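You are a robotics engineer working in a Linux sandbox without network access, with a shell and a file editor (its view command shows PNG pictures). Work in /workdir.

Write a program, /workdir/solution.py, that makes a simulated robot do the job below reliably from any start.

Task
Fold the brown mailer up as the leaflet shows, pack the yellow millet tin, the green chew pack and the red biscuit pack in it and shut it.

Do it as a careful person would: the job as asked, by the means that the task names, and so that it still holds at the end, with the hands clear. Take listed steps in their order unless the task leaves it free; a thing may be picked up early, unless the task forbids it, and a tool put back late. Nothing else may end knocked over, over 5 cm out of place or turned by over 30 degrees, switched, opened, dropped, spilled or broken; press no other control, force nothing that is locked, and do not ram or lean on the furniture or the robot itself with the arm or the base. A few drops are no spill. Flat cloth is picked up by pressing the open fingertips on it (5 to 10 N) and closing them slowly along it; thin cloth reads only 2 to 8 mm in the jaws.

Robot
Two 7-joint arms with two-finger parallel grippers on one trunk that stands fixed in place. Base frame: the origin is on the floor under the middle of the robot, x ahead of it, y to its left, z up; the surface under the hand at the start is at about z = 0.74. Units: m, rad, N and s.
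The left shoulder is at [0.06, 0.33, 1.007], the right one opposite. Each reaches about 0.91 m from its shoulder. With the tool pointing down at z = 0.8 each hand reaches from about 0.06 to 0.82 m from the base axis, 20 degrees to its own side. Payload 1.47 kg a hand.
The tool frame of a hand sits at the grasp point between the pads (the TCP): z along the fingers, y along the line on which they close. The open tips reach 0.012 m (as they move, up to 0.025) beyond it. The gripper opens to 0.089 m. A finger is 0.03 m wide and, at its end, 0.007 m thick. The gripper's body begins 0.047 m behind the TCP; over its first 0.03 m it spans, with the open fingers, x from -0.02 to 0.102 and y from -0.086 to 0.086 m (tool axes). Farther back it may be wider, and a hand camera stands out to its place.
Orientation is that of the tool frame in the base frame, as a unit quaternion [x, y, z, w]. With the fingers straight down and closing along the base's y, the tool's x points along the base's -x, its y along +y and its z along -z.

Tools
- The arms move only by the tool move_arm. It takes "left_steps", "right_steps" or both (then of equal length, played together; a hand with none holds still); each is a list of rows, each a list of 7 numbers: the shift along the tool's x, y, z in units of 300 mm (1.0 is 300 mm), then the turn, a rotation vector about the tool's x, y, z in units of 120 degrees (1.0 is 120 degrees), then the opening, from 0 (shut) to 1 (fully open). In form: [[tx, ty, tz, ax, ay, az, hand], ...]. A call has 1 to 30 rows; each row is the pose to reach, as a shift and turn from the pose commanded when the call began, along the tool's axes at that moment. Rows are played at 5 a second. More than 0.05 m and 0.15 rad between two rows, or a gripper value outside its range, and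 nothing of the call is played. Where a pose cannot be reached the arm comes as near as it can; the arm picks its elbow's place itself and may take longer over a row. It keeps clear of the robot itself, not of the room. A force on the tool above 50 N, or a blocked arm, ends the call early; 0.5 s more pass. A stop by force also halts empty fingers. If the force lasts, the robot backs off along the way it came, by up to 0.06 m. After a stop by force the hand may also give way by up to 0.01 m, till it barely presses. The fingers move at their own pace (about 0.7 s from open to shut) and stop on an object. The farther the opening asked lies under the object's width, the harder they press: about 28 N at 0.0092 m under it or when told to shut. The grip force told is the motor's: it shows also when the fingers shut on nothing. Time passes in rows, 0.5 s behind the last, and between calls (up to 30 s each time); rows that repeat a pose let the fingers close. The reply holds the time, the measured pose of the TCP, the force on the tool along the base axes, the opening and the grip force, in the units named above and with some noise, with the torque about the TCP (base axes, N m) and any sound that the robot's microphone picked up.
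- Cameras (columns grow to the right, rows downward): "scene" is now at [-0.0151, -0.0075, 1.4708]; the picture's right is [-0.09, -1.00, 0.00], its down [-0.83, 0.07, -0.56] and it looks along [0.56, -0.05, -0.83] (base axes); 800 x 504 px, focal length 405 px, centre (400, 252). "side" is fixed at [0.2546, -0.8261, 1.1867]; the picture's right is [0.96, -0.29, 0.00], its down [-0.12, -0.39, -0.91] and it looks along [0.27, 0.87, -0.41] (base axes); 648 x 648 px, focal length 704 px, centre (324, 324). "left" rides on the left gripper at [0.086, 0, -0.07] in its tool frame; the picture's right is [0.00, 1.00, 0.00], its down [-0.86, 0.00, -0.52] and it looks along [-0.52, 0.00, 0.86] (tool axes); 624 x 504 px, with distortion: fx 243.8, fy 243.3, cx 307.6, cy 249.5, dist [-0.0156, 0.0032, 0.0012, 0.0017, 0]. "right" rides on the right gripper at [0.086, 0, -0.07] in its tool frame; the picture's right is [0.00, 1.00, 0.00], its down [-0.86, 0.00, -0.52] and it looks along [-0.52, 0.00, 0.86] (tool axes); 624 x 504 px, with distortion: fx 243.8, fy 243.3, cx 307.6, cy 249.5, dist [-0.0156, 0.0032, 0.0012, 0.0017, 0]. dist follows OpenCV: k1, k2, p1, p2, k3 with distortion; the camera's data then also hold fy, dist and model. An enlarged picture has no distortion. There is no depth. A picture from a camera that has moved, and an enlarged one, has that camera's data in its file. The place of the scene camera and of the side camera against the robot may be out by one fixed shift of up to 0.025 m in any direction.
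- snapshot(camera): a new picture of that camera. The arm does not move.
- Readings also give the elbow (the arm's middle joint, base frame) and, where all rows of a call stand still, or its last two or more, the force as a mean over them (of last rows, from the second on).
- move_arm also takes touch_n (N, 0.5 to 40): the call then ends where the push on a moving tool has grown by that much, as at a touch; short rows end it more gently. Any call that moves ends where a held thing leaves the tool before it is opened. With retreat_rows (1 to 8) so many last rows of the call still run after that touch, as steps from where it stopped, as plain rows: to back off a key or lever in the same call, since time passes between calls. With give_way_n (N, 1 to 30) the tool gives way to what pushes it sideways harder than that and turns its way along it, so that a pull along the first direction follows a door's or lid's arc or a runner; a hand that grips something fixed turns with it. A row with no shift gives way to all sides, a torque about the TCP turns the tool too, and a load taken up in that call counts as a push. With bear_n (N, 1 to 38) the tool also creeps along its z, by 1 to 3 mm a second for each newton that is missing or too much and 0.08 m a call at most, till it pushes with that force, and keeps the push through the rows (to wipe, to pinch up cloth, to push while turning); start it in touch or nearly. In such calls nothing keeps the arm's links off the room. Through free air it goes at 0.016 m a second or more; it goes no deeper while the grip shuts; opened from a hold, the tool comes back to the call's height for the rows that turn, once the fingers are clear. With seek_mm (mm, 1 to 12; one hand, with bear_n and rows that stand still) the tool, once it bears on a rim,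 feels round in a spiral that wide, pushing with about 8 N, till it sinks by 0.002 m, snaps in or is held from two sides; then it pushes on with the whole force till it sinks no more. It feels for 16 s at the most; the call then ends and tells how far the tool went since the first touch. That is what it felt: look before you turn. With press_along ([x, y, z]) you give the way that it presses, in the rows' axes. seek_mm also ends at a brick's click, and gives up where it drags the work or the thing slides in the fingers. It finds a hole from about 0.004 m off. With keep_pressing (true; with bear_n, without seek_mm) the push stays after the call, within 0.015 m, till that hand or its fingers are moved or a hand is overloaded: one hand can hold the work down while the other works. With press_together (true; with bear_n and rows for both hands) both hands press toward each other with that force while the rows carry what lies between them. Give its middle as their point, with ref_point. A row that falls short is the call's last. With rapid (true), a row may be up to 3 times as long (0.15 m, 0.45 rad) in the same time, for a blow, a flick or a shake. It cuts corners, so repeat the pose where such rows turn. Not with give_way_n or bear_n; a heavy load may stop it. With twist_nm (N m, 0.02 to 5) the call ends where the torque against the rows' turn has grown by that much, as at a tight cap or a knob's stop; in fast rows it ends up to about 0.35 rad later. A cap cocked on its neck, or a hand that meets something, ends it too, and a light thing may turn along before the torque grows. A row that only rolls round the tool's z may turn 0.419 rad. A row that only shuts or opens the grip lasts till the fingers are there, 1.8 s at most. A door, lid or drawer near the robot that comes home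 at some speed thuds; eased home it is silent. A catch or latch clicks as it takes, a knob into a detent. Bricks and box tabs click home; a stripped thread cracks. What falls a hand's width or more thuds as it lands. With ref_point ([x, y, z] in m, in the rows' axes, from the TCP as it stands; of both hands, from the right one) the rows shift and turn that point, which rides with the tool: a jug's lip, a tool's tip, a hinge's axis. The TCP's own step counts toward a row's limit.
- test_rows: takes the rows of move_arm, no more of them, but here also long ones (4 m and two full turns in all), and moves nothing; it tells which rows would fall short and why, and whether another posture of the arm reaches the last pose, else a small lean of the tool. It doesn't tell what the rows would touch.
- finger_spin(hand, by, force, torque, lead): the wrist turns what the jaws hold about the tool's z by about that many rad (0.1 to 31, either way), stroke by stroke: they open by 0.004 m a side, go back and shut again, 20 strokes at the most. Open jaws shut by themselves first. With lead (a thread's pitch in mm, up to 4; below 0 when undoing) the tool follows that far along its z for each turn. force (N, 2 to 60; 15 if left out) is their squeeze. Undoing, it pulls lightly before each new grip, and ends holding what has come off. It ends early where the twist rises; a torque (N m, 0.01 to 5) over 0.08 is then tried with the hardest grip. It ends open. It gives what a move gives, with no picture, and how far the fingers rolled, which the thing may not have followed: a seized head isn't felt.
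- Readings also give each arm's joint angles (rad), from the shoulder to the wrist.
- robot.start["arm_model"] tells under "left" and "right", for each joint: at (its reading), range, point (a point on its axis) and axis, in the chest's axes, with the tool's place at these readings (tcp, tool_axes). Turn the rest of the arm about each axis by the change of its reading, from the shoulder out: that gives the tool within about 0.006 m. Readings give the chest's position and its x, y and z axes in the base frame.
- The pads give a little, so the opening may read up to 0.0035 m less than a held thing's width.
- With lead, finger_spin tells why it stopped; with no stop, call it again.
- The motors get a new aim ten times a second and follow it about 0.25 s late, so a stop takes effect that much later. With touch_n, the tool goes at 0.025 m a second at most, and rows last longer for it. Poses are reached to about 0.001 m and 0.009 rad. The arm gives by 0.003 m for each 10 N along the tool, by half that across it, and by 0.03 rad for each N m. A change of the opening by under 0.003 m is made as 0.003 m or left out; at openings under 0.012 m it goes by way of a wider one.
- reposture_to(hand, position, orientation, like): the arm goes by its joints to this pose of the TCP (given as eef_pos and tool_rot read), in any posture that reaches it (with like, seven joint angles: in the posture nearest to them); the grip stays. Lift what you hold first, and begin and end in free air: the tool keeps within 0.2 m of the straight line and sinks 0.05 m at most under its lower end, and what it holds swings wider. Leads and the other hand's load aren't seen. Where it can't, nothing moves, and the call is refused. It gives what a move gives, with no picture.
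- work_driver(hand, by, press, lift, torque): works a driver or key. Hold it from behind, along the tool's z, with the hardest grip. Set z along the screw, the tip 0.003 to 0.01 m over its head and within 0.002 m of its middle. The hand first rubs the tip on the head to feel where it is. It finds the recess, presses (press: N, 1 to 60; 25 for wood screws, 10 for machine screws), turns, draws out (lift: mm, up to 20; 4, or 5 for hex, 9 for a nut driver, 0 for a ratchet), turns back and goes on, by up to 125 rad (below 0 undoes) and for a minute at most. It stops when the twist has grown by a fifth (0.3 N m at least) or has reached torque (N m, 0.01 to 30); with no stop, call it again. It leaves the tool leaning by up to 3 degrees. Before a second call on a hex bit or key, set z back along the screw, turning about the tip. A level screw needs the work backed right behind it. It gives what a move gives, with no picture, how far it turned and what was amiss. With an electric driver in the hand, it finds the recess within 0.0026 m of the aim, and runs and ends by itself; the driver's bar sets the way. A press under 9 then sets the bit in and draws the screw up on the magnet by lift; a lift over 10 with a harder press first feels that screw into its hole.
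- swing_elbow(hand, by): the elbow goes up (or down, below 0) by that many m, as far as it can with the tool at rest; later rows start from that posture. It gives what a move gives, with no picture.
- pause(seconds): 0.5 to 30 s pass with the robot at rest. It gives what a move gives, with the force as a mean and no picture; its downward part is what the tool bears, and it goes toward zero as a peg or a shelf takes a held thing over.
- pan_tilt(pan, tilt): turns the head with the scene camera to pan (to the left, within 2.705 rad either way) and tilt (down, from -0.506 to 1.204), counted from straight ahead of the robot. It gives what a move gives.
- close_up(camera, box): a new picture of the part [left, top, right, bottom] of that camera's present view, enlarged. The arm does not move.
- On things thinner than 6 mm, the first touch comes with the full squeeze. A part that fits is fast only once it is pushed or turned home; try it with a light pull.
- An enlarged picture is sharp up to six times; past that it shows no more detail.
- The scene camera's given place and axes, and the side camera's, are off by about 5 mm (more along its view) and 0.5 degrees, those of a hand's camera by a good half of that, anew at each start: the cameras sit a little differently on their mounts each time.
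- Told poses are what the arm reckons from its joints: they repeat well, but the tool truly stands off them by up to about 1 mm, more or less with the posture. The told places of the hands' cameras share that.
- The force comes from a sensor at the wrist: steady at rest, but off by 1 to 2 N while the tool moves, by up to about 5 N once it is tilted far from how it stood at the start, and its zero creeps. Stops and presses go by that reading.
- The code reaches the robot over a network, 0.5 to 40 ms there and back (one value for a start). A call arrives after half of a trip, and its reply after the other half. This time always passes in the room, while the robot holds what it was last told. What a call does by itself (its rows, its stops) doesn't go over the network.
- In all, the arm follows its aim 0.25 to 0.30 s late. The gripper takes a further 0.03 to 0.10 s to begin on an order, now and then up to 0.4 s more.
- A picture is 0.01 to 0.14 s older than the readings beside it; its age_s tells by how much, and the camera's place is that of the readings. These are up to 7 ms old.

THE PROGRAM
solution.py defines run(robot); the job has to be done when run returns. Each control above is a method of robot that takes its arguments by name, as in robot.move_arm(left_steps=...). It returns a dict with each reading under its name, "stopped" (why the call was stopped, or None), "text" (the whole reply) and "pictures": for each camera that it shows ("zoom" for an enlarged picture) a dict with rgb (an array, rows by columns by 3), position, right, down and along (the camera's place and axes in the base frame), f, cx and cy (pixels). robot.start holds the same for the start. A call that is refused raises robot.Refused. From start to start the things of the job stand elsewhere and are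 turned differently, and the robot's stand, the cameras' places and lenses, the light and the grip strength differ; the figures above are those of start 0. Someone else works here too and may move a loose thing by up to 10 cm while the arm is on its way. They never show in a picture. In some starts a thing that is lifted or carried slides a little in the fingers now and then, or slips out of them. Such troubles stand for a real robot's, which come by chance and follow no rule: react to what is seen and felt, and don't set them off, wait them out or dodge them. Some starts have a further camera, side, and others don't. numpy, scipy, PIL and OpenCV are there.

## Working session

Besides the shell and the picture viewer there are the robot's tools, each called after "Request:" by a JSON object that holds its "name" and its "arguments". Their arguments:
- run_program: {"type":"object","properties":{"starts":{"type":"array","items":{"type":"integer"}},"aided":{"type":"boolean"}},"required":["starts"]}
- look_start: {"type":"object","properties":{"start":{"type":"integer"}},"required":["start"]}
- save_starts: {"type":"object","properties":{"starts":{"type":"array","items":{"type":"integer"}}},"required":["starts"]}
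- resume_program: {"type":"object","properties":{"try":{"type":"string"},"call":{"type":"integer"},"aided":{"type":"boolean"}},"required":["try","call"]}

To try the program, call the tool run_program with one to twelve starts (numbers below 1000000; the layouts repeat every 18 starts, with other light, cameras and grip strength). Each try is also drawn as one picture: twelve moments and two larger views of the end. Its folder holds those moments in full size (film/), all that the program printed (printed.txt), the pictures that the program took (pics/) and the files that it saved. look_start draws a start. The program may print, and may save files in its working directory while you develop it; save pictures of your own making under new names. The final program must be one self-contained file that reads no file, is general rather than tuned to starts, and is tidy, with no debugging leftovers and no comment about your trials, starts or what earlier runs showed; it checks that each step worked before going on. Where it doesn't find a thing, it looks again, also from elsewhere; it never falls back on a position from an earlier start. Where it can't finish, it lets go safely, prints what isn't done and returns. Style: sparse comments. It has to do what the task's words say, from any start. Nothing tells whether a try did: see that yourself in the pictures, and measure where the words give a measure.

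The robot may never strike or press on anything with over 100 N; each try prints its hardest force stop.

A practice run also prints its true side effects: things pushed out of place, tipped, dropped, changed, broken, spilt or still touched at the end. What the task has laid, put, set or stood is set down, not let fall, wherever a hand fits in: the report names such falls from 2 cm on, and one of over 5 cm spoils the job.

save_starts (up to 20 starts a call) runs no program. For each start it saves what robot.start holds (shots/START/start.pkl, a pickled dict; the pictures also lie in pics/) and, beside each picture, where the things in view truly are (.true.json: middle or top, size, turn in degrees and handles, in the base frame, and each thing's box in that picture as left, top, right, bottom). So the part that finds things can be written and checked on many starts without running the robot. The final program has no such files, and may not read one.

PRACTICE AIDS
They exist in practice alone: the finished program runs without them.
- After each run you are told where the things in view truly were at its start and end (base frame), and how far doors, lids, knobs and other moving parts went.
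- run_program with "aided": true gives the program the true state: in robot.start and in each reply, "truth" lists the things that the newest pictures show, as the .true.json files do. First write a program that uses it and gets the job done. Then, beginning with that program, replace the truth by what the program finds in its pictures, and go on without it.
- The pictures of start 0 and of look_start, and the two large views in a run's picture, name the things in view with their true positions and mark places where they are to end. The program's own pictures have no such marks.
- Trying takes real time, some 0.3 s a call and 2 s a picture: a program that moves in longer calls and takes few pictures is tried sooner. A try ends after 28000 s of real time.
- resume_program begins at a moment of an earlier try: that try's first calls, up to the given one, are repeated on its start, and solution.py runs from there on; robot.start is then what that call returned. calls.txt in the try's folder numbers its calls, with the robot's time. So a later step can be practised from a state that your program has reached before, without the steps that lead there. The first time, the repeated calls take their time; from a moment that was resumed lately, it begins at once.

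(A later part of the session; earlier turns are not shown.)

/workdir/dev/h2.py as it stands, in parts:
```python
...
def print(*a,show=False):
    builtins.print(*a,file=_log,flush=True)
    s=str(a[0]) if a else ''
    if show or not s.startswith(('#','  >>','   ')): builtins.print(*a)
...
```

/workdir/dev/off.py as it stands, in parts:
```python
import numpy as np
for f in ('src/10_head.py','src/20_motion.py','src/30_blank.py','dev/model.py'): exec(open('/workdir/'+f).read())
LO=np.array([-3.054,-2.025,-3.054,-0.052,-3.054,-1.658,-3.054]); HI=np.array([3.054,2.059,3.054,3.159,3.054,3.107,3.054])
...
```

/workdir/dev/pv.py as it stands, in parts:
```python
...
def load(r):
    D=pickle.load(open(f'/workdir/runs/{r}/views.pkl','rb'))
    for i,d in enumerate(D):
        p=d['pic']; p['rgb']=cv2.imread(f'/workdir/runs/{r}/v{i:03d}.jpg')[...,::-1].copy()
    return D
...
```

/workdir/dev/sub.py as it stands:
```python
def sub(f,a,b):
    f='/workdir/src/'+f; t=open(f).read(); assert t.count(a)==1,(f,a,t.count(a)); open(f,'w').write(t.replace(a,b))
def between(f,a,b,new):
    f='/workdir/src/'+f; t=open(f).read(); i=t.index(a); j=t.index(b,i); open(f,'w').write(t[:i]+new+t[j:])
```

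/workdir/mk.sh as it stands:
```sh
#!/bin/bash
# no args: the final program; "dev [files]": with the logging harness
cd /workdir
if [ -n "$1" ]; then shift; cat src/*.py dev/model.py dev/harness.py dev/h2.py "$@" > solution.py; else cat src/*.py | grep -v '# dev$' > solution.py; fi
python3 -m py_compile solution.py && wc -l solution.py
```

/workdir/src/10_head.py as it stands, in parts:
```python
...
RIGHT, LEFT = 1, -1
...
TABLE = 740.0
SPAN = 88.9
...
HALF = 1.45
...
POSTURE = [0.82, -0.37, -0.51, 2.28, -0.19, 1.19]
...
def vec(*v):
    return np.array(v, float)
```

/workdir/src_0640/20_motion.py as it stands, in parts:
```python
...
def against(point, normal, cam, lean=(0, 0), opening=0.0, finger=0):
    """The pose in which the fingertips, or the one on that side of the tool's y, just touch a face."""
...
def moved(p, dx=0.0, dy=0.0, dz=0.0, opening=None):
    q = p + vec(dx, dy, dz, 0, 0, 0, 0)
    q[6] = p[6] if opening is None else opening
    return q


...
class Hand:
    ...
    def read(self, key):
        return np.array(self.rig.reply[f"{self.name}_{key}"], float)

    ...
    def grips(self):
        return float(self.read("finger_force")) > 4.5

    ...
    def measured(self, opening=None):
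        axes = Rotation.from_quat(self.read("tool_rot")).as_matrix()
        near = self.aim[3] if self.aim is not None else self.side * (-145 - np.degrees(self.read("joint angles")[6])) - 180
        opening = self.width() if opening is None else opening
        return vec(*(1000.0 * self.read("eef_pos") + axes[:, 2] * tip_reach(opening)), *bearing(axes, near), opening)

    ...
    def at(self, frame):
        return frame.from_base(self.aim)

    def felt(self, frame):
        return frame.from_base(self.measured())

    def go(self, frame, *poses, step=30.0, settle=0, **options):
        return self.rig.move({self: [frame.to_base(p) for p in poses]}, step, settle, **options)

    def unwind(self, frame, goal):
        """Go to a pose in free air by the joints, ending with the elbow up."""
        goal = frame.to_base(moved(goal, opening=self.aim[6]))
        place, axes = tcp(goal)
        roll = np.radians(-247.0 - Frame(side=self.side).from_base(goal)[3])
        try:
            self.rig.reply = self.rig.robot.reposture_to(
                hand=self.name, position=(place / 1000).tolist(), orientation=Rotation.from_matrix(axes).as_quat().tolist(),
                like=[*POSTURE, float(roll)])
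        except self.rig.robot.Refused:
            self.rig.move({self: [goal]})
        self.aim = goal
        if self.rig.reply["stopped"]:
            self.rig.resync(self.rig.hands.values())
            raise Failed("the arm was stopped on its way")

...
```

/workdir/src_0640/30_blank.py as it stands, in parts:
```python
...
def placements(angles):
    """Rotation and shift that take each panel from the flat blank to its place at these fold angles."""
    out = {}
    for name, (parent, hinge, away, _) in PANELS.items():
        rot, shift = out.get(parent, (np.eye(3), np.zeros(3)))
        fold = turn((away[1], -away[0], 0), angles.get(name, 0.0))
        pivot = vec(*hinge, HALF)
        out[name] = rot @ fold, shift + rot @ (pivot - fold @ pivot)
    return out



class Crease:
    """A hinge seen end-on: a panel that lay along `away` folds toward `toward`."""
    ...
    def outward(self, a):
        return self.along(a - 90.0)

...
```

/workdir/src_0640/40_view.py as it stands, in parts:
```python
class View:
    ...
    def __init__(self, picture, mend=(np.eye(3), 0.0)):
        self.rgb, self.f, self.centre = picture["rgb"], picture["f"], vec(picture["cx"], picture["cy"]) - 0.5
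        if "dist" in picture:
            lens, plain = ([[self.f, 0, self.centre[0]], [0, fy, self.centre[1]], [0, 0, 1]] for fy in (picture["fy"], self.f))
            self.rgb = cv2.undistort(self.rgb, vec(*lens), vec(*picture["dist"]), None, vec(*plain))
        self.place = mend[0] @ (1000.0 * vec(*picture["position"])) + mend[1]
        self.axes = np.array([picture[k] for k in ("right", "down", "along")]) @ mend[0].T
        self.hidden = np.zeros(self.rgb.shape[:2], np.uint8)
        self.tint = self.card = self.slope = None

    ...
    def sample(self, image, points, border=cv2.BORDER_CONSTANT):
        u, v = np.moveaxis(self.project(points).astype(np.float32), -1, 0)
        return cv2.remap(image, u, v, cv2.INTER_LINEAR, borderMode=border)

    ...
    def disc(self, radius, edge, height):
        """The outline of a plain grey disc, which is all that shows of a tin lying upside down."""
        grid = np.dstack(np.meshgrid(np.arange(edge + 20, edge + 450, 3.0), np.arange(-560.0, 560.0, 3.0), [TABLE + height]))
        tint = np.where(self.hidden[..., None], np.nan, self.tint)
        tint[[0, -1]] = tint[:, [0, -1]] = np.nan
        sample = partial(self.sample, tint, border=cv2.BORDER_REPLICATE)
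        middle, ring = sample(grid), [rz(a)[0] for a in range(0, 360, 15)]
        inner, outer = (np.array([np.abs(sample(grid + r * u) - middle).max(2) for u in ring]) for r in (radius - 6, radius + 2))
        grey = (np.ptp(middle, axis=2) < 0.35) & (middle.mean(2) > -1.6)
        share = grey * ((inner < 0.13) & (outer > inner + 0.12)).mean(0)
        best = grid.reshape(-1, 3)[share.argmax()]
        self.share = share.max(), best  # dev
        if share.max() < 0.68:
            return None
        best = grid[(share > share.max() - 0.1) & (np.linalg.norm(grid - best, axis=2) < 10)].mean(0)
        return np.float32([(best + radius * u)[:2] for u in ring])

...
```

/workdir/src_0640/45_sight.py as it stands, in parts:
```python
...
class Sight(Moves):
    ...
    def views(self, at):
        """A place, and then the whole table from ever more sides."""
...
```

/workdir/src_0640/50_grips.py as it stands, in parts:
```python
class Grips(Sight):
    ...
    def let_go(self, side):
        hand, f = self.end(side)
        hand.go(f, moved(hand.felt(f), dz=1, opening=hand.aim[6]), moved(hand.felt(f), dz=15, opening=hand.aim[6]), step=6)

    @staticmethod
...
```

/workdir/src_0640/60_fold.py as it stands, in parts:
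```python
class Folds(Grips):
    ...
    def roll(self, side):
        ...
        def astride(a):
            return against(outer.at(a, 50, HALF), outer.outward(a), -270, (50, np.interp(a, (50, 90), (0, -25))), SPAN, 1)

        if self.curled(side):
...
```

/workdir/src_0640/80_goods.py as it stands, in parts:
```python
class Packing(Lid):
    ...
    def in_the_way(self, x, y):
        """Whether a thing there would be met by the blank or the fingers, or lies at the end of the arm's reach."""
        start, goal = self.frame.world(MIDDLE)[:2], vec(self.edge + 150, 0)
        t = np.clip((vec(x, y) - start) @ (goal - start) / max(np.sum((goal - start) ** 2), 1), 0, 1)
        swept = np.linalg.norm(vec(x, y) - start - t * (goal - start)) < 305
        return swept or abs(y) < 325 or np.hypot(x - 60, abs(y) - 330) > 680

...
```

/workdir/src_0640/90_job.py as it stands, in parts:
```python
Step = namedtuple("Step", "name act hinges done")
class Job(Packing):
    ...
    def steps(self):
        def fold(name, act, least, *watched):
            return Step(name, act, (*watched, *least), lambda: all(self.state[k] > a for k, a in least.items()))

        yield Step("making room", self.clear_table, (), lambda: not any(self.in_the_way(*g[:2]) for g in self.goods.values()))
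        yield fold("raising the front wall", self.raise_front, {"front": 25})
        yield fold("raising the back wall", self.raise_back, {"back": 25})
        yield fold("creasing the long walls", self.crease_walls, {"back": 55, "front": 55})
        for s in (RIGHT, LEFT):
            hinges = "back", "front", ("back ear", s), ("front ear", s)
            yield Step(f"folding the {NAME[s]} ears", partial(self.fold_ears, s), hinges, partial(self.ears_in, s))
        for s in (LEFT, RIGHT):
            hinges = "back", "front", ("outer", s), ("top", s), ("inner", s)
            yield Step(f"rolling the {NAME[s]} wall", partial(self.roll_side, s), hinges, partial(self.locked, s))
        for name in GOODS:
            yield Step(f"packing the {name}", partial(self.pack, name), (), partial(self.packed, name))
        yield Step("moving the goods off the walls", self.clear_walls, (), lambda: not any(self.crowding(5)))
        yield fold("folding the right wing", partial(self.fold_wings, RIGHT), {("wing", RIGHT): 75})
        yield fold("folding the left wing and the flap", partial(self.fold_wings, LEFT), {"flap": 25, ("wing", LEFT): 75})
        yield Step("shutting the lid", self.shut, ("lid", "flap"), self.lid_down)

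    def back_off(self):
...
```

View /workdir/runs/081_start326/film.png

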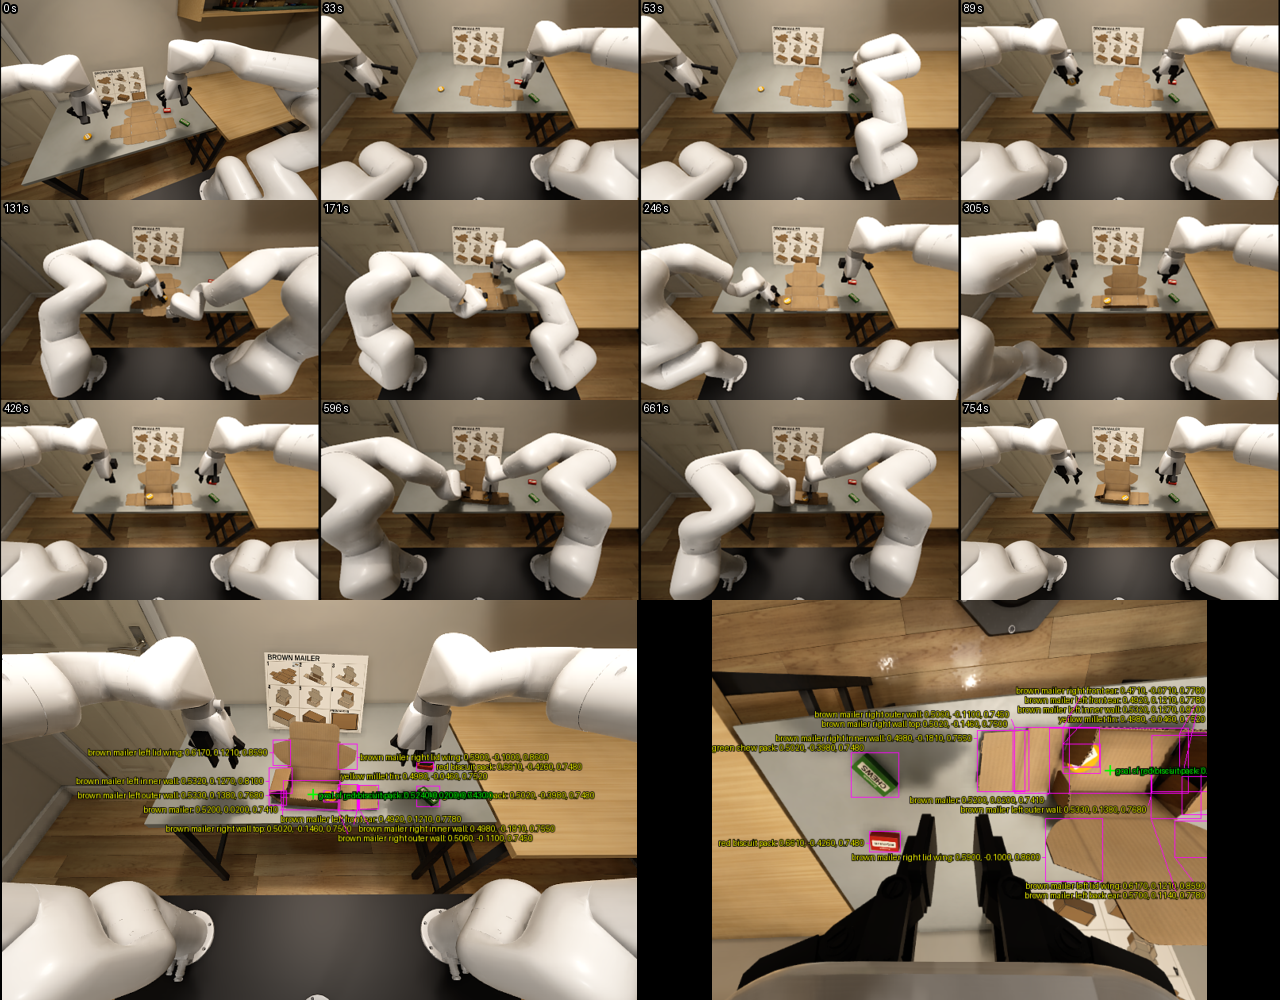

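```bash
cd /workdir; grep -h " took " runs/0[5-8]*/log.txt | sed -E 's/.* took (\w+) .* w=([0-9.]+) grip=([0-9.]+).*/\1 \2 \3/' | python3 -c "
import sys,numpy as np,collections
d=collections.defaultdict(list)
for l in sys.stdin:
    a=l.split(); d[a[0]].append((float(a[1]),float(a[2])))
for k,v in d.items():
    v=np.array(v); print(k,len(v)); print(' w',np.percentile(v[:,0],[0,2,5,25,50,75,95,100]).round(1)); print(' F',np.percentile(v[:,1],[0,2,5,25,50,75,95,100]).round(1))
    print(sorted(map(tuple,v.round(1).tolist()),key=lambda t:t[1])[:14])
"; grep -n "grips()" src/*.py; grep -l "slipped out of the fingers" runs/0[5-8]*/log.txt; cp solution.py /tmp/sol_dev.py; cat > solution.py <<'E'
def run(robot):
    r=robot.start
    print({k:r[k] for k in ('left_width','left_finger_force','left_ft_force','left_eef_pos')})
    for i in range(3):
        r=robot.pause(seconds=0.5); print(r['left_width'],r['left_finger_force'])
    for z in (-0.1,):
        r=robot.move_arm(left_steps=[[0,0,z*k/3,0,0,0,47/88.9] for k in (1,2,3,3,3)]); print('up',r['left_width'],r['left_finger_force'])
        r=robot.move_arm(left_steps=[[0,0,0,0,0,0,44/88.9]]*4); print('44',r['left_width'],r['left_finger_force'])
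        r=robot.move_arm(left_steps=[[0,0,0,0,0,0,47/88.9]]*4); print('47',r['left_width'],r['left_finger_force'])
        r=robot.move_arm(left_steps=[[0,0,-z*k/3*0.95,0,0,0,47/88.9] for k in (1,2,3,3,3)]); print('dn',r['left_width'],r['left_finger_force'])
        r=robot.move_arm(left_steps=[[0,0,0,0,0,0,70/88.9]]*4); print('70',r['left_width'],r['left_finger_force'])
        r=robot.move_arm(left_steps=[[0,0,z*k/3,0,0,0,70/88.9] for k in (1,2,3,3,3)]); print('up',r['left_width'],r['left_finger_force'])
        for o in (57,47,38,30,13,0,13,47):
            r=robot.move_arm(left_steps=[[0,0,0,0,0,0,o/88.9]]*4); print('free',o,r['left_width'],r['left_finger_force'])
E
```

```text
yellow 123
 w [12.7 46.7 49.7 50.  50.4 50.7 50.8 50.9]
 F [ 0.   0.   5.7 17.4 18.  18.4 18.9 20.5]
[(12.7, 0.0), (46.7, 0.0), (12.7, 0.0), (46.8, 0.1), (49.7, 5.3), (50.4, 5.4), (50.5, 5.7), (50.3, 5.7), (50.4, 5.9), (50.0, 15.8), (50.0, 15.8), (50.8, 16.1), (50.3, 16.1), (50.7, 16.2)]
green 103
 w [12.5 14.  29.9 33.5 33.6 33.6 33.7 34. ]
 F [ 0.   0.   0.1  8.4  9.8 10.9 13.2 15.3]
[(29.6, 0.0), (13.3, 0.0), (29.6, 0.0), (30.4, 0.1), (30.4, 0.1), (30.4, 0.1), (12.5, 0.1), (30.1, 0.1), (12.8, 0.1), (29.9, 0.2), (34.0, 7.0), (34.0, 7.1), (33.5, 7.2), (33.7, 7.7)]
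red 108
 w [13.6 40.6 40.7 40.8 40.9 41.1 58.5 58.9]
 F [ 0.   5.8  6.6  7.5  8.1  9.5 10.7 12.8]
[(55.6, 0.0), (13.6, 0.1), (41.3, 5.7), (41.2, 6.3), (40.7, 6.5), (40.9, 6.5), (58.8, 6.7), (40.8, 6.7), (40.9, 6.9), (40.8, 7.0), (41.0, 7.1), (41.2, 7.1), (40.7, 7.1), (40.7, 7.2)]
src/80_goods.py:32:                    if hand.grips():
src/80_goods.py:34:                if hand.grips() and hand.width() < size + 4:
src/80_goods.py:44:        if not hand.grips():
src/90_job.py:139:                if hand.load and hand.grips():
src/90_job.py:144:                    pinching = hand.grips() and hand.width() > 1.5
runs/081_start326/log.txt
```

Request:
{"name": "resume_program", "arguments": {"try": "081_start326", "call": 51}}

```text
start 326: the program ran to its end; ended at 102 s after 17 calls; force stops 0; side effects: none; picture: runs/082_start326/film.png
truly, at the start (base frame, m): brown mailer middle [0.56, -0.095, 0.741], turned -96.0 degrees; yellow millet tin middle [0.591, 0.289, 0.748], turned 29.0 degrees; brown mailer inside top [0.564, -0.095, 0.743], turned -96.0 degrees; green chew pack middle [0.502, -0.398, 0.748], turned -148.0 degrees; red biscuit pack middle [0.663, -0.316, 0.748], turned -102.0 degrees; brown mailer left front ear middle [0.485, 0.034, 0.741], turned to -0.0 degrees (shut 90.0, open 0.0); brown mailer left inner wall middle [0.582, 0.107, 0.741], turned to 0.0 degrees (shut 90.0, open 0.0); brown mailer left wall top middle [0.578, 0.072, 0.741], turned to 0.0 degrees (shut 90.0, open 0.0); brown mailer right front ear middle [0.459, -0.205, 0.741], turned to -0.0 degrees (shut 90.0, open 0.0); brown mailer left outer wall middle [0.574, 0.036, 0.741], turned to -0.0 degrees (shut 90.0, open 0.0); brown mailer right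 wall top middle [0.542, -0.262, 0.741], turned to 0.0 degrees (shut 90.0, open 0.0); brown mailer right outer wall middle [0.546, -0.226, 0.741], turned to -0.0 degrees (shut 90.0, open 0.0); brown mailer right inner wall middle [0.538, -0.297, 0.741], turned to 0.0 degrees (shut 90.0, open 0.0); brown mailer front wall middle [0.471, -0.085, 0.741], turned to 0.0 degrees (shut 90.0, open 0.0); brown mailer left back ear middle [0.66, 0.015, 0.741], turned to 0.0 degrees (shut 90.0, open 0.0); brown mailer right back ear middle [0.635, -0.224, 0.741], turned to 0.0 degrees (shut 90.0, open 0.0)
truly, at the end (base frame, m): brown mailer middle [0.56, -0.095, 0.741], turned -96.0 degrees; yellow millet tin middle [0.598, 0.381, 0.748], turned 29.0 degrees; brown mailer inside top [0.564, -0.095, 0.743], turned -96.0 degrees; green chew pack middle [0.502, -0.398, 0.748], turned -148.0 degrees; red biscuit pack middle [0.661, -0.426, 0.748], turned -102.0 degrees; brown mailer right front ear middle [0.459, -0.205, 0.741], turned to -0.0 degrees (shut 90.0, open 0.0); brown mailer right wall top middle [0.542, -0.262, 0.741], turned to 0.0 degrees (shut 90.0, open 0.0); brown mailer right outer wall middle [0.546, -0.226, 0.741], turned to -0.0 degrees (shut 90.0, open 0.0); brown mailer right inner wall middle [0.538, -0.297, 0.741], turned to 0.0 degrees (shut 90.0, open 0.0); brown mailer left inner wall middle [0.582, 0.107, 0.741], turned to 0.0 degrees (shut 90.0, open 0.0); brown mailer front wall middle [0.471, -0.085, 0.741], turned to 0.0 degrees (shut 90.0, open 0.0); brown mailer right back ear middle [0.635, -0.224, 0.741], turned to 0.0 degrees (shut 90.0, open 0.0); brown mailer left wall top middle [0.578, 0.072, 0.741], turned to 0.0 degrees (shut 90.0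, open 0.0); brown mailer left outer wall middle [0.574, 0.036, 0.741], turned to -0.0 degrees (shut 90.0, open 0.0); brown mailer back wall middle [0.649, -0.105, 0.741], turned to -0.0 degrees (shut 90.0, open 0.0); brown mailer left front ear middle [0.485, 0.034, 0.741], turned to -0.0 degrees (shut 90.0, open 0.0)
truly, parts that move: brown mailer left front ear turns from 90 (shut) to 0 (open) degrees: -0 at the start, -0 to -0 on the way, -0 at the end; brown mailer left inner wall turns from 90 (shut) to 0 (open) degrees: 0 at the start, 0 to 0 on the way, 0 at the end; brown mailer left wall top turns from 90 (shut) to 0 (open) degrees: 0 at the start, 0 to 0 on the way, 0 at the end; brown mailer right front ear turns from 90 (shut) to 0 (open) degrees: -0 at the start, -0 to -0 on the way, -0 at the end; brown mailer left outer wall turns from 90 (shut) to 0 (open) degrees: -0 at the start, -0 to -0 on the way, -0 at the end; brown mailer right wall top turns from 90 (shut) to 0 (open) degrees: 0 at the start, 0 to 0 on the way, 0 at the end; brown mailer right outer wall turns from 90 (shut) to 0 (open) degrees: -0 at the start, -0 to -0 on the way, -0 at the end; brown mailer right inner wall turns from 90 (shut) to 0 (open) degrees: 0 at the start, 0 to 0 on the way, 0 at the end
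{'left_width': 0.0497, 'left_finger_force': 4.9, 'left_ft_force': [0.1, 0.3, 0.2], 'left_eef_pos': [0.6016, 0.38, 0.7652]}
0.0497 5.2
0.0497 5.0
0.0497 5.7
up 0.0497 5.2
44 0.0497 19.1
47 0.0497 19.0
dn 0.0497 19.5
70 0.07 0.0
up 0.07 0.1
free 57 0.0569 0.1
free 47 0.0468 0.0
free 38 0.0376 0.1
free 30 0.0295 0.1
free 13 0.0128 0.0
free 0 0.0 17.0
free 13 0.0128 0.0
free 47 0.0468 0.0
```

```bash
cd /workdir; python3 - <<'E'
exec(open('/workdir/dev/sub.py').read())
sub('20_motion.py','return float(self.read("finger_force")) > 4.5','return float(self.read("finger_force")) > 2.0')
E
python3 - <<'E'
import pickle,glob,numpy as np
n=0
for f in sorted(glob.glob('/workdir/runs/0[5-8]*/views.pkl')):
    try: D=pickle.load(open(f,'rb'))
    except Exception as e: continue
    if not D or not D[0]['th']: continue
    n+=1
    for name in ("yellow millet tin","green chew pack","red biscuit pack"):
        last=None
        for d in D:
            t=d['th'].get(name)
            if not t: continue
            p=1000*np.array(t['centre'])
            if last is not None and np.linalg.norm(p-last[0])>4 and not d['tag'].startswith(('find','pack','making','inside','moving')) and not(abs(p[1])<130 and abs(last[0][1])<130):
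                print(f[14:26],name[:5],last[0].round(),p.round(),last[1],last[2],'->',d['tag'],d['call'])
            last=(p,d['tag'],d['call'])
print(n)
E
```

```text
067_start200 red b [515. 129. 751.] [530. 132. 751.] shutting the lid 69 -> shutting the lid 89
067_start200 red b [530. 132. 751.] [547. 134. 751.] shutting the lid 91 -> shutting the lid 111
068_start200 yello [472.  49. 751.] [ 479. -244.  803.] shutting the lid 36 -> shutting the lid 54
068_start200 yello [ 479. -244.  803.] [ 313. -424.  862.] shutting the lid 54 -> shutting the lid 61
068_start200 yello [ 313. -424.  862.] [ 469. -255.  751.] shutting the lid 61 -> shutting the lid 65
068_start200 yello [ 469. -255.  751.] [ 473. -261.  751.] shutting the lid 65 -> shutting the lid 94
068_start200 yello [ 473. -261.  751.] [ 477. -261.  752.] shutting the lid 110 -> folding the left wing and the flap 116
068_start200 yello [ 477. -261.  751.] [ 483. -261.  752.] folding the left wing and the flap 122 -> folding the left wing and the flap 126
068_start200 green [464.  -8. 751.] [ 465. -307.  803.] shutting the lid 36 -> shutting the lid 54
068_start200 green [ 465. -307.  803.] [ 348. -371.  862.] shutting the lid 54 -> shutting the lid 61
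068_start200 green [ 348. -371.  862.] [ 455. -318.  751.] shutting the lid 61 -> shutting the lid 65
068_start200 green [ 455. -318.  751.] [ 463. -325.  751.] shutting the lid 65 -> shutting the lid 94
068_start200 green [ 466. -325.  751.] [ 473. -325.  752.] folding the left wing and the flap 122 -> folding the left wing and the flap 126
068_start200 green [ 473. -325.  751.] [ 477. -323.  751.] folding the left wing and the flap 132 -> folding the left wing and the flap 136
068_start200 red b [477. 108. 751.] [ 475. -186.  803.] shutting the lid 36 -> shutting the lid 54
068_start200 red b [ 475. -186.  803.] [ 295. -481.  862.] shutting the lid 54 -> shutting the lid 61
068_start200 red b [ 295. -481.  862.] [ 463. -196.  751.] shutting the lid 61 -> shutting the lid 65
068_start200 red b [ 463. -196.  751.] [ 465. -202.  751.] shutting the lid 65 -> shutting the lid 94
068_start200 red b [ 465. -202.  751.] [ 469. -202.  752.] shutting the lid 110 -> folding the left wing and the flap 116
068_start200 red b [ 469. -202.  751.] [ 475. -202.  752.] folding the left wing and the flap 122 -> folding the left wing and the flap 126
081_start326 yello [447. 251. 976.] [453. 105. 792.] making room 62 -> raising the front wall 75
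92
```

```bash
cd /workdir; python3 - <<'E'
exec(open('/workdir/dev/sub.py').read())
sub('30_blank.py','    return out\n\n\n\nclass Crease','    return out\n\n\nclass Crease')
t=open('src/30_blank.py').read()
if not t.startswith('\n\n'): open('src/30_blank.py','w').write('\n\n'+t.lstrip('\n'))
E
./mk.sh; python3 - <<'E'
import ast,re
src=open('/workdir/solution.py').read(); T=ast.parse(src)
for fn in ast.walk(T):
    if isinstance(fn,ast.FunctionDef):
        st={n.id for n in ast.walk(fn) if isinstance(n,ast.Name) and isinstance(n.ctx,ast.Store)}|{a.arg for a in fn.args.args}
        ld={n.id for n in ast.walk(fn) if isinstance(n,ast.Name) and isinstance(n.ctx,ast.Load)}
        u=st-ld-{'_','self'}
        if u: print('unused in',fn.name,u)
for n in ast.walk(T):
    if isinstance(n,(ast.FunctionDef,ast.ClassDef)) and len(re.findall(r'\b'+n.name+r'\b',src))<2: print('uncalled',n.name)
for n in T.body:
    if isinstance(n,ast.Assign):
        for t in ast.walk(n.targets[0]):
            if isinstance(t,ast.Name) and len(re.findall(r'\b'+t.id+r'\b',src))<2: print('unused const',t.id)
L=src.split('\n')
print([ (i+1,len(l)) for i,l in enumerate(L) if len(l)>120])
print([i for i in range(len(L)-3) if not(L[i] or L[i+1] or L[i+2])])
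print([i+1 for i,l in enumerate(L) if re.match(r'(def|class) ',l) and (L[i-1] or L[i-2])])
print([ (i+1,l.strip()) for i,l in enumerate(L) if '#' in l])
print(re.findall(r'.*(?:note|dev|open\(|truth|traceback).*',src))
E
```

```text
1500 solution.py
uncalled run
[(164, 123), (203, 124), (348, 127), (428, 125), (433, 129), (774, 123), (1037, 122), (1436, 126), (1450, 122)]
[]
[67]
[(28, '# A colour is told by two log ratios against the grey table: red to green and green to blue.'), (65, '# A pose is [x, y, z of the point between the fingertips, heading of the hand camera (not wrapped),'), (66, '# lean of the hand toward x, lean toward y, opening].'), (251, '# Card that slides off the fingers while it is folded ends the call and unloads both hands.'), (585, '# The hand swings wide while the wrist turns over.')]
[]
```

```bash
cd /workdir; python3 - <<'E'
exec(open('/workdir/dev/sub.py').read())
sub('20_motion.py','''        near = self.aim[3] if self.aim is not None else self.side * (-145 - np.degrees(self.read("joint angles")[6])) - 180
''','''        roll = np.degrees(self.read("joint angles")[6])
        near = self.side * (-145 - roll) - 180 if self.aim is None else self.aim[3]
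''')
sub('20_motion.py','''                hand=self.name, position=(place / 1000).tolist(), orientation=Rotation.from_matrix(axes).as_quat().tolist(),
                like=[*POSTURE, float(roll)])''','''                hand=self.name, position=(place / 1000).tolist(),
                orientation=Rotation.from_matrix(axes).as_quat().tolist(), like=[*POSTURE, float(roll)])''')
sub('40_view.py','''            lens, plain = ([[self.f, 0, self.centre[0]], [0, fy, self.centre[1]], [0, 0, 1]] for fy in (picture["fy"], self.f))
            self.rgb = cv2.undistort(self.rgb, vec(*lens), vec(*picture["dist"]), None, vec(*plain))
''','''            cx, cy = self.centre
            lens, plain = (vec([self.f, 0, cx], [0, fy, cy], [0, 0, 1]) for fy in (picture["fy"], self.f))
            self.rgb = cv2.undistort(self.rgb, lens, vec(*picture["dist"]), None, plain)
''')
sub('40_view.py','''        grid = np.dstack(np.meshgrid(np.arange(edge + 20, edge + 450, 3.0), np.arange(-560.0, 560.0, 3.0), [TABLE + height]))
''','''        xs, ys = np.arange(edge + 20, edge + 450, 3.0), np.arange(-560.0, 560.0, 3.0)
        grid = np.dstack(np.meshgrid(xs, ys, [TABLE + height]))
''')
sub('40_view.py','''        inner, outer = (np.array([np.abs(sample(grid + r * u) - middle).max(2) for u in ring]) for r in (radius - 6, radius + 2))
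''','''        inner, outer = (np.array([np.abs(sample(grid + r * u) - middle).max(2) for u in ring])
                        for r in (radius - 6, radius + 2))
''')
sub('50_grips.py','''        hand.go(f, moved(hand.felt(f), dz=1, opening=hand.aim[6]), moved(hand.felt(f), dz=15, opening=hand.aim[6]), step=6)
''','''        hand.go(f, *(moved(hand.felt(f), dz=dz, opening=hand.aim[6]) for dz in (1, 15)), step=6)
''')
sub('60_fold.py','''            return against(outer.at(a, 50, HALF), outer.outward(a), -270, (50, np.interp(a, (50, 90), (0, -25))), SPAN, 1)
''','''            lean = 50, np.interp(a, (50, 90), (0, -25))
            return against(outer.at(a, 50, HALF), outer.outward(a), -270, lean, SPAN, 1)
''')
sub('90_job.py','''        yield Step("making room", self.clear_table, (), lambda: not any(self.in_the_way(*g[:2]) for g in self.goods.values()))
''','''        yield Step("making room", self.clear_table, (),
                   lambda: not any(self.in_the_way(*place[:2]) for place in self.goods.values()))
''')
sub('90_job.py','''        yield fold("folding the left wing and the flap", partial(self.fold_wings, LEFT), {"flap": 25, ("wing", LEFT): 75})
''','''        yield fold("folding the left wing and the flap", partial(self.fold_wings, LEFT),
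                   {"flap": 25, ("wing", LEFT): 75})
''')
E
./mk.sh; awk 'length>120' solution.py; cp solution.py final_v2.py
```

```text
1507 solution.py
```

Request:
{"name": "run_program", "arguments": {"starts": [398,400,401,402,403,404,405,406,407,408,409,410]}}

```text
start 398: the program ran to its end; ended at 908 s after 483 calls; force stops 0; side effects: none; picture: runs/083_start398/film.png
truly, at the start (base frame, m): brown mailer middle [0.56, -0.095, 0.741], turned -96.0 degrees; yellow millet tin middle [0.591, 0.289, 0.748], turned 29.0 degrees; brown mailer inside top [0.564, -0.095, 0.743], turned -96.0 degrees; green chew pack middle [0.502, -0.398, 0.748], turned -148.0 degrees; red biscuit pack middle [0.663, -0.316, 0.748], turned -102.0 degrees; brown mailer left front ear middle [0.485, 0.034, 0.741], turned to -0.0 degrees (shut 90.0, open 0.0); brown mailer right inner wall middle [0.538, -0.297, 0.741], turned to 0.0 degrees (shut 90.0, open 0.0); brown mailer right wall top middle [0.542, -0.262, 0.741], turned to 0.0 degrees (shut 90.0, open 0.0); brown mailer right outer wall middle [0.546, -0.226, 0.741], turned to -0.0 degrees (shut 90.0, open 0.0); brown mailer right front ear middle [0.459, -0.205, 0.741], turned to -0.0 degrees (shut 90.0, open 0.0); brown mailer left inner wall middle [0.582, 0.107, 0.741], turned to 0.0 degrees (shut 90.0, open 0.0); brown mailer left wall top middle [0.578, 0.072, 0.741], turned to 0.0 degrees (shut 90.0, open 0.0); brown mailer left outer wall middle [0.574, 0.036, 0.741], turned to -0.0 degrees (shut 90.0, open 0.0); brown mailer right back ear middle [0.635, -0.224, 0.741], turned to 0.0 degrees (shut 90.0, open 0.0); brown mailer front wall middle [0.471, -0.085, 0.741], turned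 to 0.0 degrees (shut 90.0, open 0.0); brown mailer left back ear middle [0.66, 0.015, 0.741], turned to 0.0 degrees (shut 90.0, open 0.0)
truly, at the end (base frame, m): brown mailer middle [0.512, 0.0, 0.741], turned -91.0 degrees; yellow millet tin middle [0.516, 0.056, 0.751], turned -153.0 degrees; brown mailer inside top [0.516, 0.0, 0.743], turned -91.0 degrees; green chew pack middle [0.509, -0.06, 0.751], turned 0.0 degrees; red biscuit pack middle [0.511, -0.01, 0.751], turned -1.0 degrees; brown mailer right wall top middle [0.51, -0.095, 0.808], turned to 90.2 degrees (shut 90.0, open 0.0); brown mailer left wall top middle [0.513, 0.095, 0.808], turned to 87.9 degrees (shut 90.0, open 0.0); brown mailer right front ear middle [0.478, -0.094, 0.773], turned to 89.5 degrees (shut 90.0, open 0.0); brown mailer right outer wall middle [0.51, -0.098, 0.775], turned to 89.6 degrees (shut 90.0, open 0.0); brown mailer right lid wing middle [0.511, -0.087, 0.782], turned to 89.9 degrees (shut 90.0, open 0.0); brown mailer right inner wall middle [0.51, -0.091, 0.775], turned to 89.2 degrees (shut 90.0, open 0.0); brown mailer left front ear middle [0.481, 0.096, 0.773], turned to 89.5 degrees (shut 90.0, open 0.0); brown mailer left outer wall middle [0.513, 0.099, 0.775], turned to 89.6 degrees (shut 90.0, open 0.0); brown mailer left lid wing middle [0.513, 0.087, 0.782], turned to 90.0 degrees (shut 90.0, open 0.0); brown mailer right back ear middle [0.541, -0.095, 0.773], turned to 89.5 degrees (shut 90.0, open 0.0); brown mailer left inner wall middle [0.513, 0.092, 0.775], turned to 91.5 degrees (shut 90.0, open 0.0)
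truly, parts that move: brown mailer left front ear turns from 90 (shut) to 0 (open) degrees: -0 at the start, -10 to 168.2 on the way, 89.5 at the end; brown mailer right inner wall turns from 90 (shut) to 0 (open) degrees: 0 at the start, -0.1 to 107 on the way, 89.2 at the end; brown mailer right wall top turns from 90 (shut) to 0 (open) degrees: 0 at the start, 0 to 99.4 on the way, 90.2 at the end; brown mailer right outer wall turns from 90 (shut) to 0 (open) degrees: -0 at the start, -0 to 90.4 on the way, 89.6 at the end; brown mailer right front ear turns from 90 (shut) to 0 (open) degrees: -0 at the start, -10 to 168.3 on the way, 89.5 at the end; brown mailer left inner wall turns from 90 (shut) to 0 (open) degrees: 0 at the start, 0 to 109.4 on the way, 91.5 at the end; brown mailer left wall top turns from 90 (shut) to 0 (open) degrees: 0 at the start, -0.6 to 89.4 on the way, 87.9 at the end; brown mailer left outer wall turns from 90 (shut) to 0 (open) degrees: -0 at the start, -0 to 90.4 on the way, 89.6 at the end
The mailer is folded, packed and shut.

start 400: the program ran to its end; ended at 844 s after 446 calls; force stops 0; side effects: none; picture: runs/083_start400/film.png
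truly, at the start (base frame, m): brown mailer middle [0.493, 0.005, 0.741], turned -80.0 degrees; yellow millet tin middle [0.658, 0.289, 0.748], turned -5.0 degrees; brown mailer inside top [0.497, 0.005, 0.743], turned -80.0 degrees; green chew pack middle [0.63, -0.179, 0.748], turned 116.0 degrees; red biscuit pack middle [0.618, -0.366, 0.748], turned -173.0 degrees; brown mailer right inner wall middle [0.528, -0.196, 0.741], turned to 0.0 degrees (shut 90.0, open 0.0); brown mailer left wall top middle [0.465, 0.17, 0.741], turned to 0.0 degrees (shut 90.0, open 0.0); brown mailer left outer wall middle [0.471, 0.134, 0.741], turned to -0.0 degrees (shut 90.0, open 0.0); brown mailer left inner wall middle [0.458, 0.205, 0.741], turned to 0.0 degrees (shut 90.0, open 0.0); brown mailer left front ear middle [0.386, 0.108, 0.741], turned to -0.0 degrees (shut 90.0, open 0.0); brown mailer right wall top middle [0.522, -0.161, 0.741], turned to 0.0 degrees (shut 90.0, open 0.0); brown mailer left back ear middle [0.56, 0.138, 0.741], turned to 0.0 degrees (shut 90.0, open 0.0); brown mailer right outer wall middle [0.516, -0.125, 0.741], turned to -0.0 degrees (shut 90.0, open 0.0); brown mailer front wall middle [0.405, -0.011, 0.741], turned to 0.0 degrees (shut 90.0, open 0.0); brown mailer right front ear middle [0.427, -0.129, 0.741], turned to -0.0 degrees (shut 90.0, open 0.0); brown mailer back wall middle [0.582, 0.02, 0.741], turned to -0.0 degrees (shut 90.0, open 0.0)
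truly, at the end (base frame, m): brown mailer middle [0.513, 0.002, 0.741], turned -89.0 degrees; yellow millet tin middle [0.515, 0.055, 0.751], turned 170.0 degrees; brown mailer inside top [0.517, 0.002, 0.743], turned -89.0 degrees; green chew pack middle [0.512, -0.06, 0.751], turned -179.0 degrees; red biscuit pack middle [0.513, -0.006, 0.751], turned -1.0 degrees; brown mailer right wall top middle [0.514, -0.093, 0.808], turned to 89.3 degrees (shut 90.0, open 0.0); brown mailer left wall top middle [0.512, 0.097, 0.808], turned to 88.8 degrees (shut 90.0, open 0.0); brown mailer right front ear middle [0.482, -0.094, 0.773], turned to 89.5 degrees (shut 90.0, open 0.0); brown mailer right outer wall middle [0.514, -0.097, 0.775], turned to 89.6 degrees (shut 90.0, open 0.0); brown mailer right lid wing middle [0.514, -0.085, 0.783], turned to 90.2 degrees (shut 90.0, open 0.0); brown mailer right inner wall middle [0.514, -0.09, 0.775], turned to 90.1 degrees (shut 90.0, open 0.0); brown mailer left front ear middle [0.48, 0.097, 0.773], turned to 89.5 degrees (shut 90.0, open 0.0); brown mailer left outer wall middle [0.512, 0.1, 0.775], turned to 89.6 degrees (shut 90.0, open 0.0); brown mailer left lid wing middle [0.512, 0.089, 0.783], turned to 89.4 degrees (shut 90.0, open 0.0); brown mailer left inner wall middle [0.512, 0.093, 0.775], turned to 90.6 degrees (shut 90.0, open 0.0); brown mailer right back ear middle [0.544, -0.093, 0.773], turned to 89.5 degrees (shut 90.0, open 0.0)
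truly, parts that move: brown mailer right inner wall turns from 90 (shut) to 0 (open) degrees: 0 at the start, -0.1 to 105 on the way, 90.1 at the end; brown mailer left wall top turns from 90 (shut) to 0 (open) degrees: 0 at the start, -0.6 to 90.7 on the way, 88.8 at the end; brown mailer left outer wall turns from 90 (shut) to 0 (open) degrees: -0 at the start, -0.1 to 90.4 on the way, 89.6 at the end; brown mailer left inner wall turns from 90 (shut) to 0 (open) degrees: 0 at the start, 0 to 110 on the way, 90.6 at the end; brown mailer left front ear turns from 90 (shut) to 0 (open) degrees: -0 at the start, -14.9 to 168.6 on the way, 89.5 at the end; brown mailer right wall top turns from 90 (shut) to 0 (open) degrees: 0 at the start, 0 to 99.4 on the way, 89.3 at the end; brown mailer left back ear turns from 90 (shut) to 0 (open) degrees: 0 at the start, -11.8 to 157.6 on the way, 89.5 at the end; brown mailer right outer wall turns from 90 (shut) to 0 (open) degrees: -0 at the start, -0 to 90.4 on the way, 89.6 at the end
The mailer is folded, packed and shut.

start 401: the program ran to its end; ended at 791 s after 419 calls; force stops 0; side effects: none; picture: runs/083_start401/film.png
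truly, at the start (base frame, m): brown mailer middle [0.557, -0.012, 0.741], turned -50.0 degrees; yellow millet tin middle [0.484, 0.37, 0.748], turned 56.0 degrees; brown mailer inside top [0.56, -0.009, 0.743], turned -50.0 degrees; green chew pack middle [0.596, -0.335, 0.748], turned 160.0 degrees; red biscuit pack middle [0.744, -0.271, 0.748], turned 94.0 degrees; brown mailer right front ear middle [0.567, -0.161, 0.741], turned to -0.0 degrees (shut 90.0, open 0.0); brown mailer left wall top middle [0.449, 0.116, 0.741], turned to -0.0 degrees (shut 90.0, open 0.0); brown mailer left inner wall middle [0.426, 0.144, 0.741], turned to 0.0 degrees (shut 90.0, open 0.0); brown mailer left outer wall middle [0.472, 0.089, 0.741], turned to -0.0 degrees (shut 90.0, open 0.0); brown mailer left back ear middle [0.547, 0.137, 0.741], turned to 0.0 degrees (shut 90.0, open 0.0); brown mailer front wall middle [0.489, -0.07, 0.741], turned to 0.0 degrees (shut 90.0, open 0.0); brown mailer left front ear middle [0.412, 0.023, 0.741], turned to -0.0 degrees (shut 90.0, open 0.0); brown mailer right outer wall middle [0.642, -0.112, 0.741], turned to -0.0 degrees (shut 90.0, open 0.0); brown mailer right wall top middle [0.665, -0.14, 0.741], turned to 0.0 degrees (shut 90.0, open 0.0); brown mailer right inner wall middle [0.688, -0.168, 0.741], turned to 0.0 degrees (shut 90.0, open 0.0); brown mailer left lid wing middle [0.621, 0.188, 0.741], turned to 0.0 degrees (shut 90.0, open 0.0)
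truly, at the end (base frame, m): brown mailer middle [0.516, 0.0, 0.741], turned -90.0 degrees; yellow millet tin middle [0.51, 0.051, 0.751], turned -124.0 degrees; brown mailer inside top [0.52, 0.0, 0.743], turned -90.0 degrees; green chew pack middle [0.513, -0.061, 0.751], turned 0.0 degrees; red biscuit pack middle [0.514, -0.009, 0.751], turned -180.0 degrees; brown mailer right wall top middle [0.516, -0.095, 0.808], turned to 90.0 degrees (shut 90.0, open 0.0); brown mailer left wall top middle [0.515, 0.095, 0.808], turned to 89.6 degrees (shut 90.0, open 0.0); brown mailer right front ear middle [0.484, -0.096, 0.773], turned to 89.5 degrees (shut 90.0, open 0.0); brown mailer right outer wall middle [0.516, -0.099, 0.775], turned to 89.6 degrees (shut 90.0, open 0.0); brown mailer right lid wing middle [0.516, -0.087, 0.783], turned to 89.9 degrees (shut 90.0, open 0.0); brown mailer right inner wall middle [0.516, -0.092, 0.775], turned to 89.4 degrees (shut 90.0, open 0.0); brown mailer left front ear middle [0.483, 0.095, 0.773], turned to 89.5 degrees (shut 90.0, open 0.0); brown mailer left outer wall middle [0.515, 0.098, 0.775], turned to 89.6 degrees (shut 90.0, open 0.0); brown mailer left lid wing middle [0.516, 0.087, 0.783], turned to 90.0 degrees (shut 90.0, open 0.0); brown mailer right back ear middle [0.547, -0.095, 0.773], turned to 89.5 degrees (shut 90.0, open 0.0); brown mailer left inner wall middle [0.515, 0.091, 0.775], turned to 89.8 degrees (shut 90.0, open 0.0)
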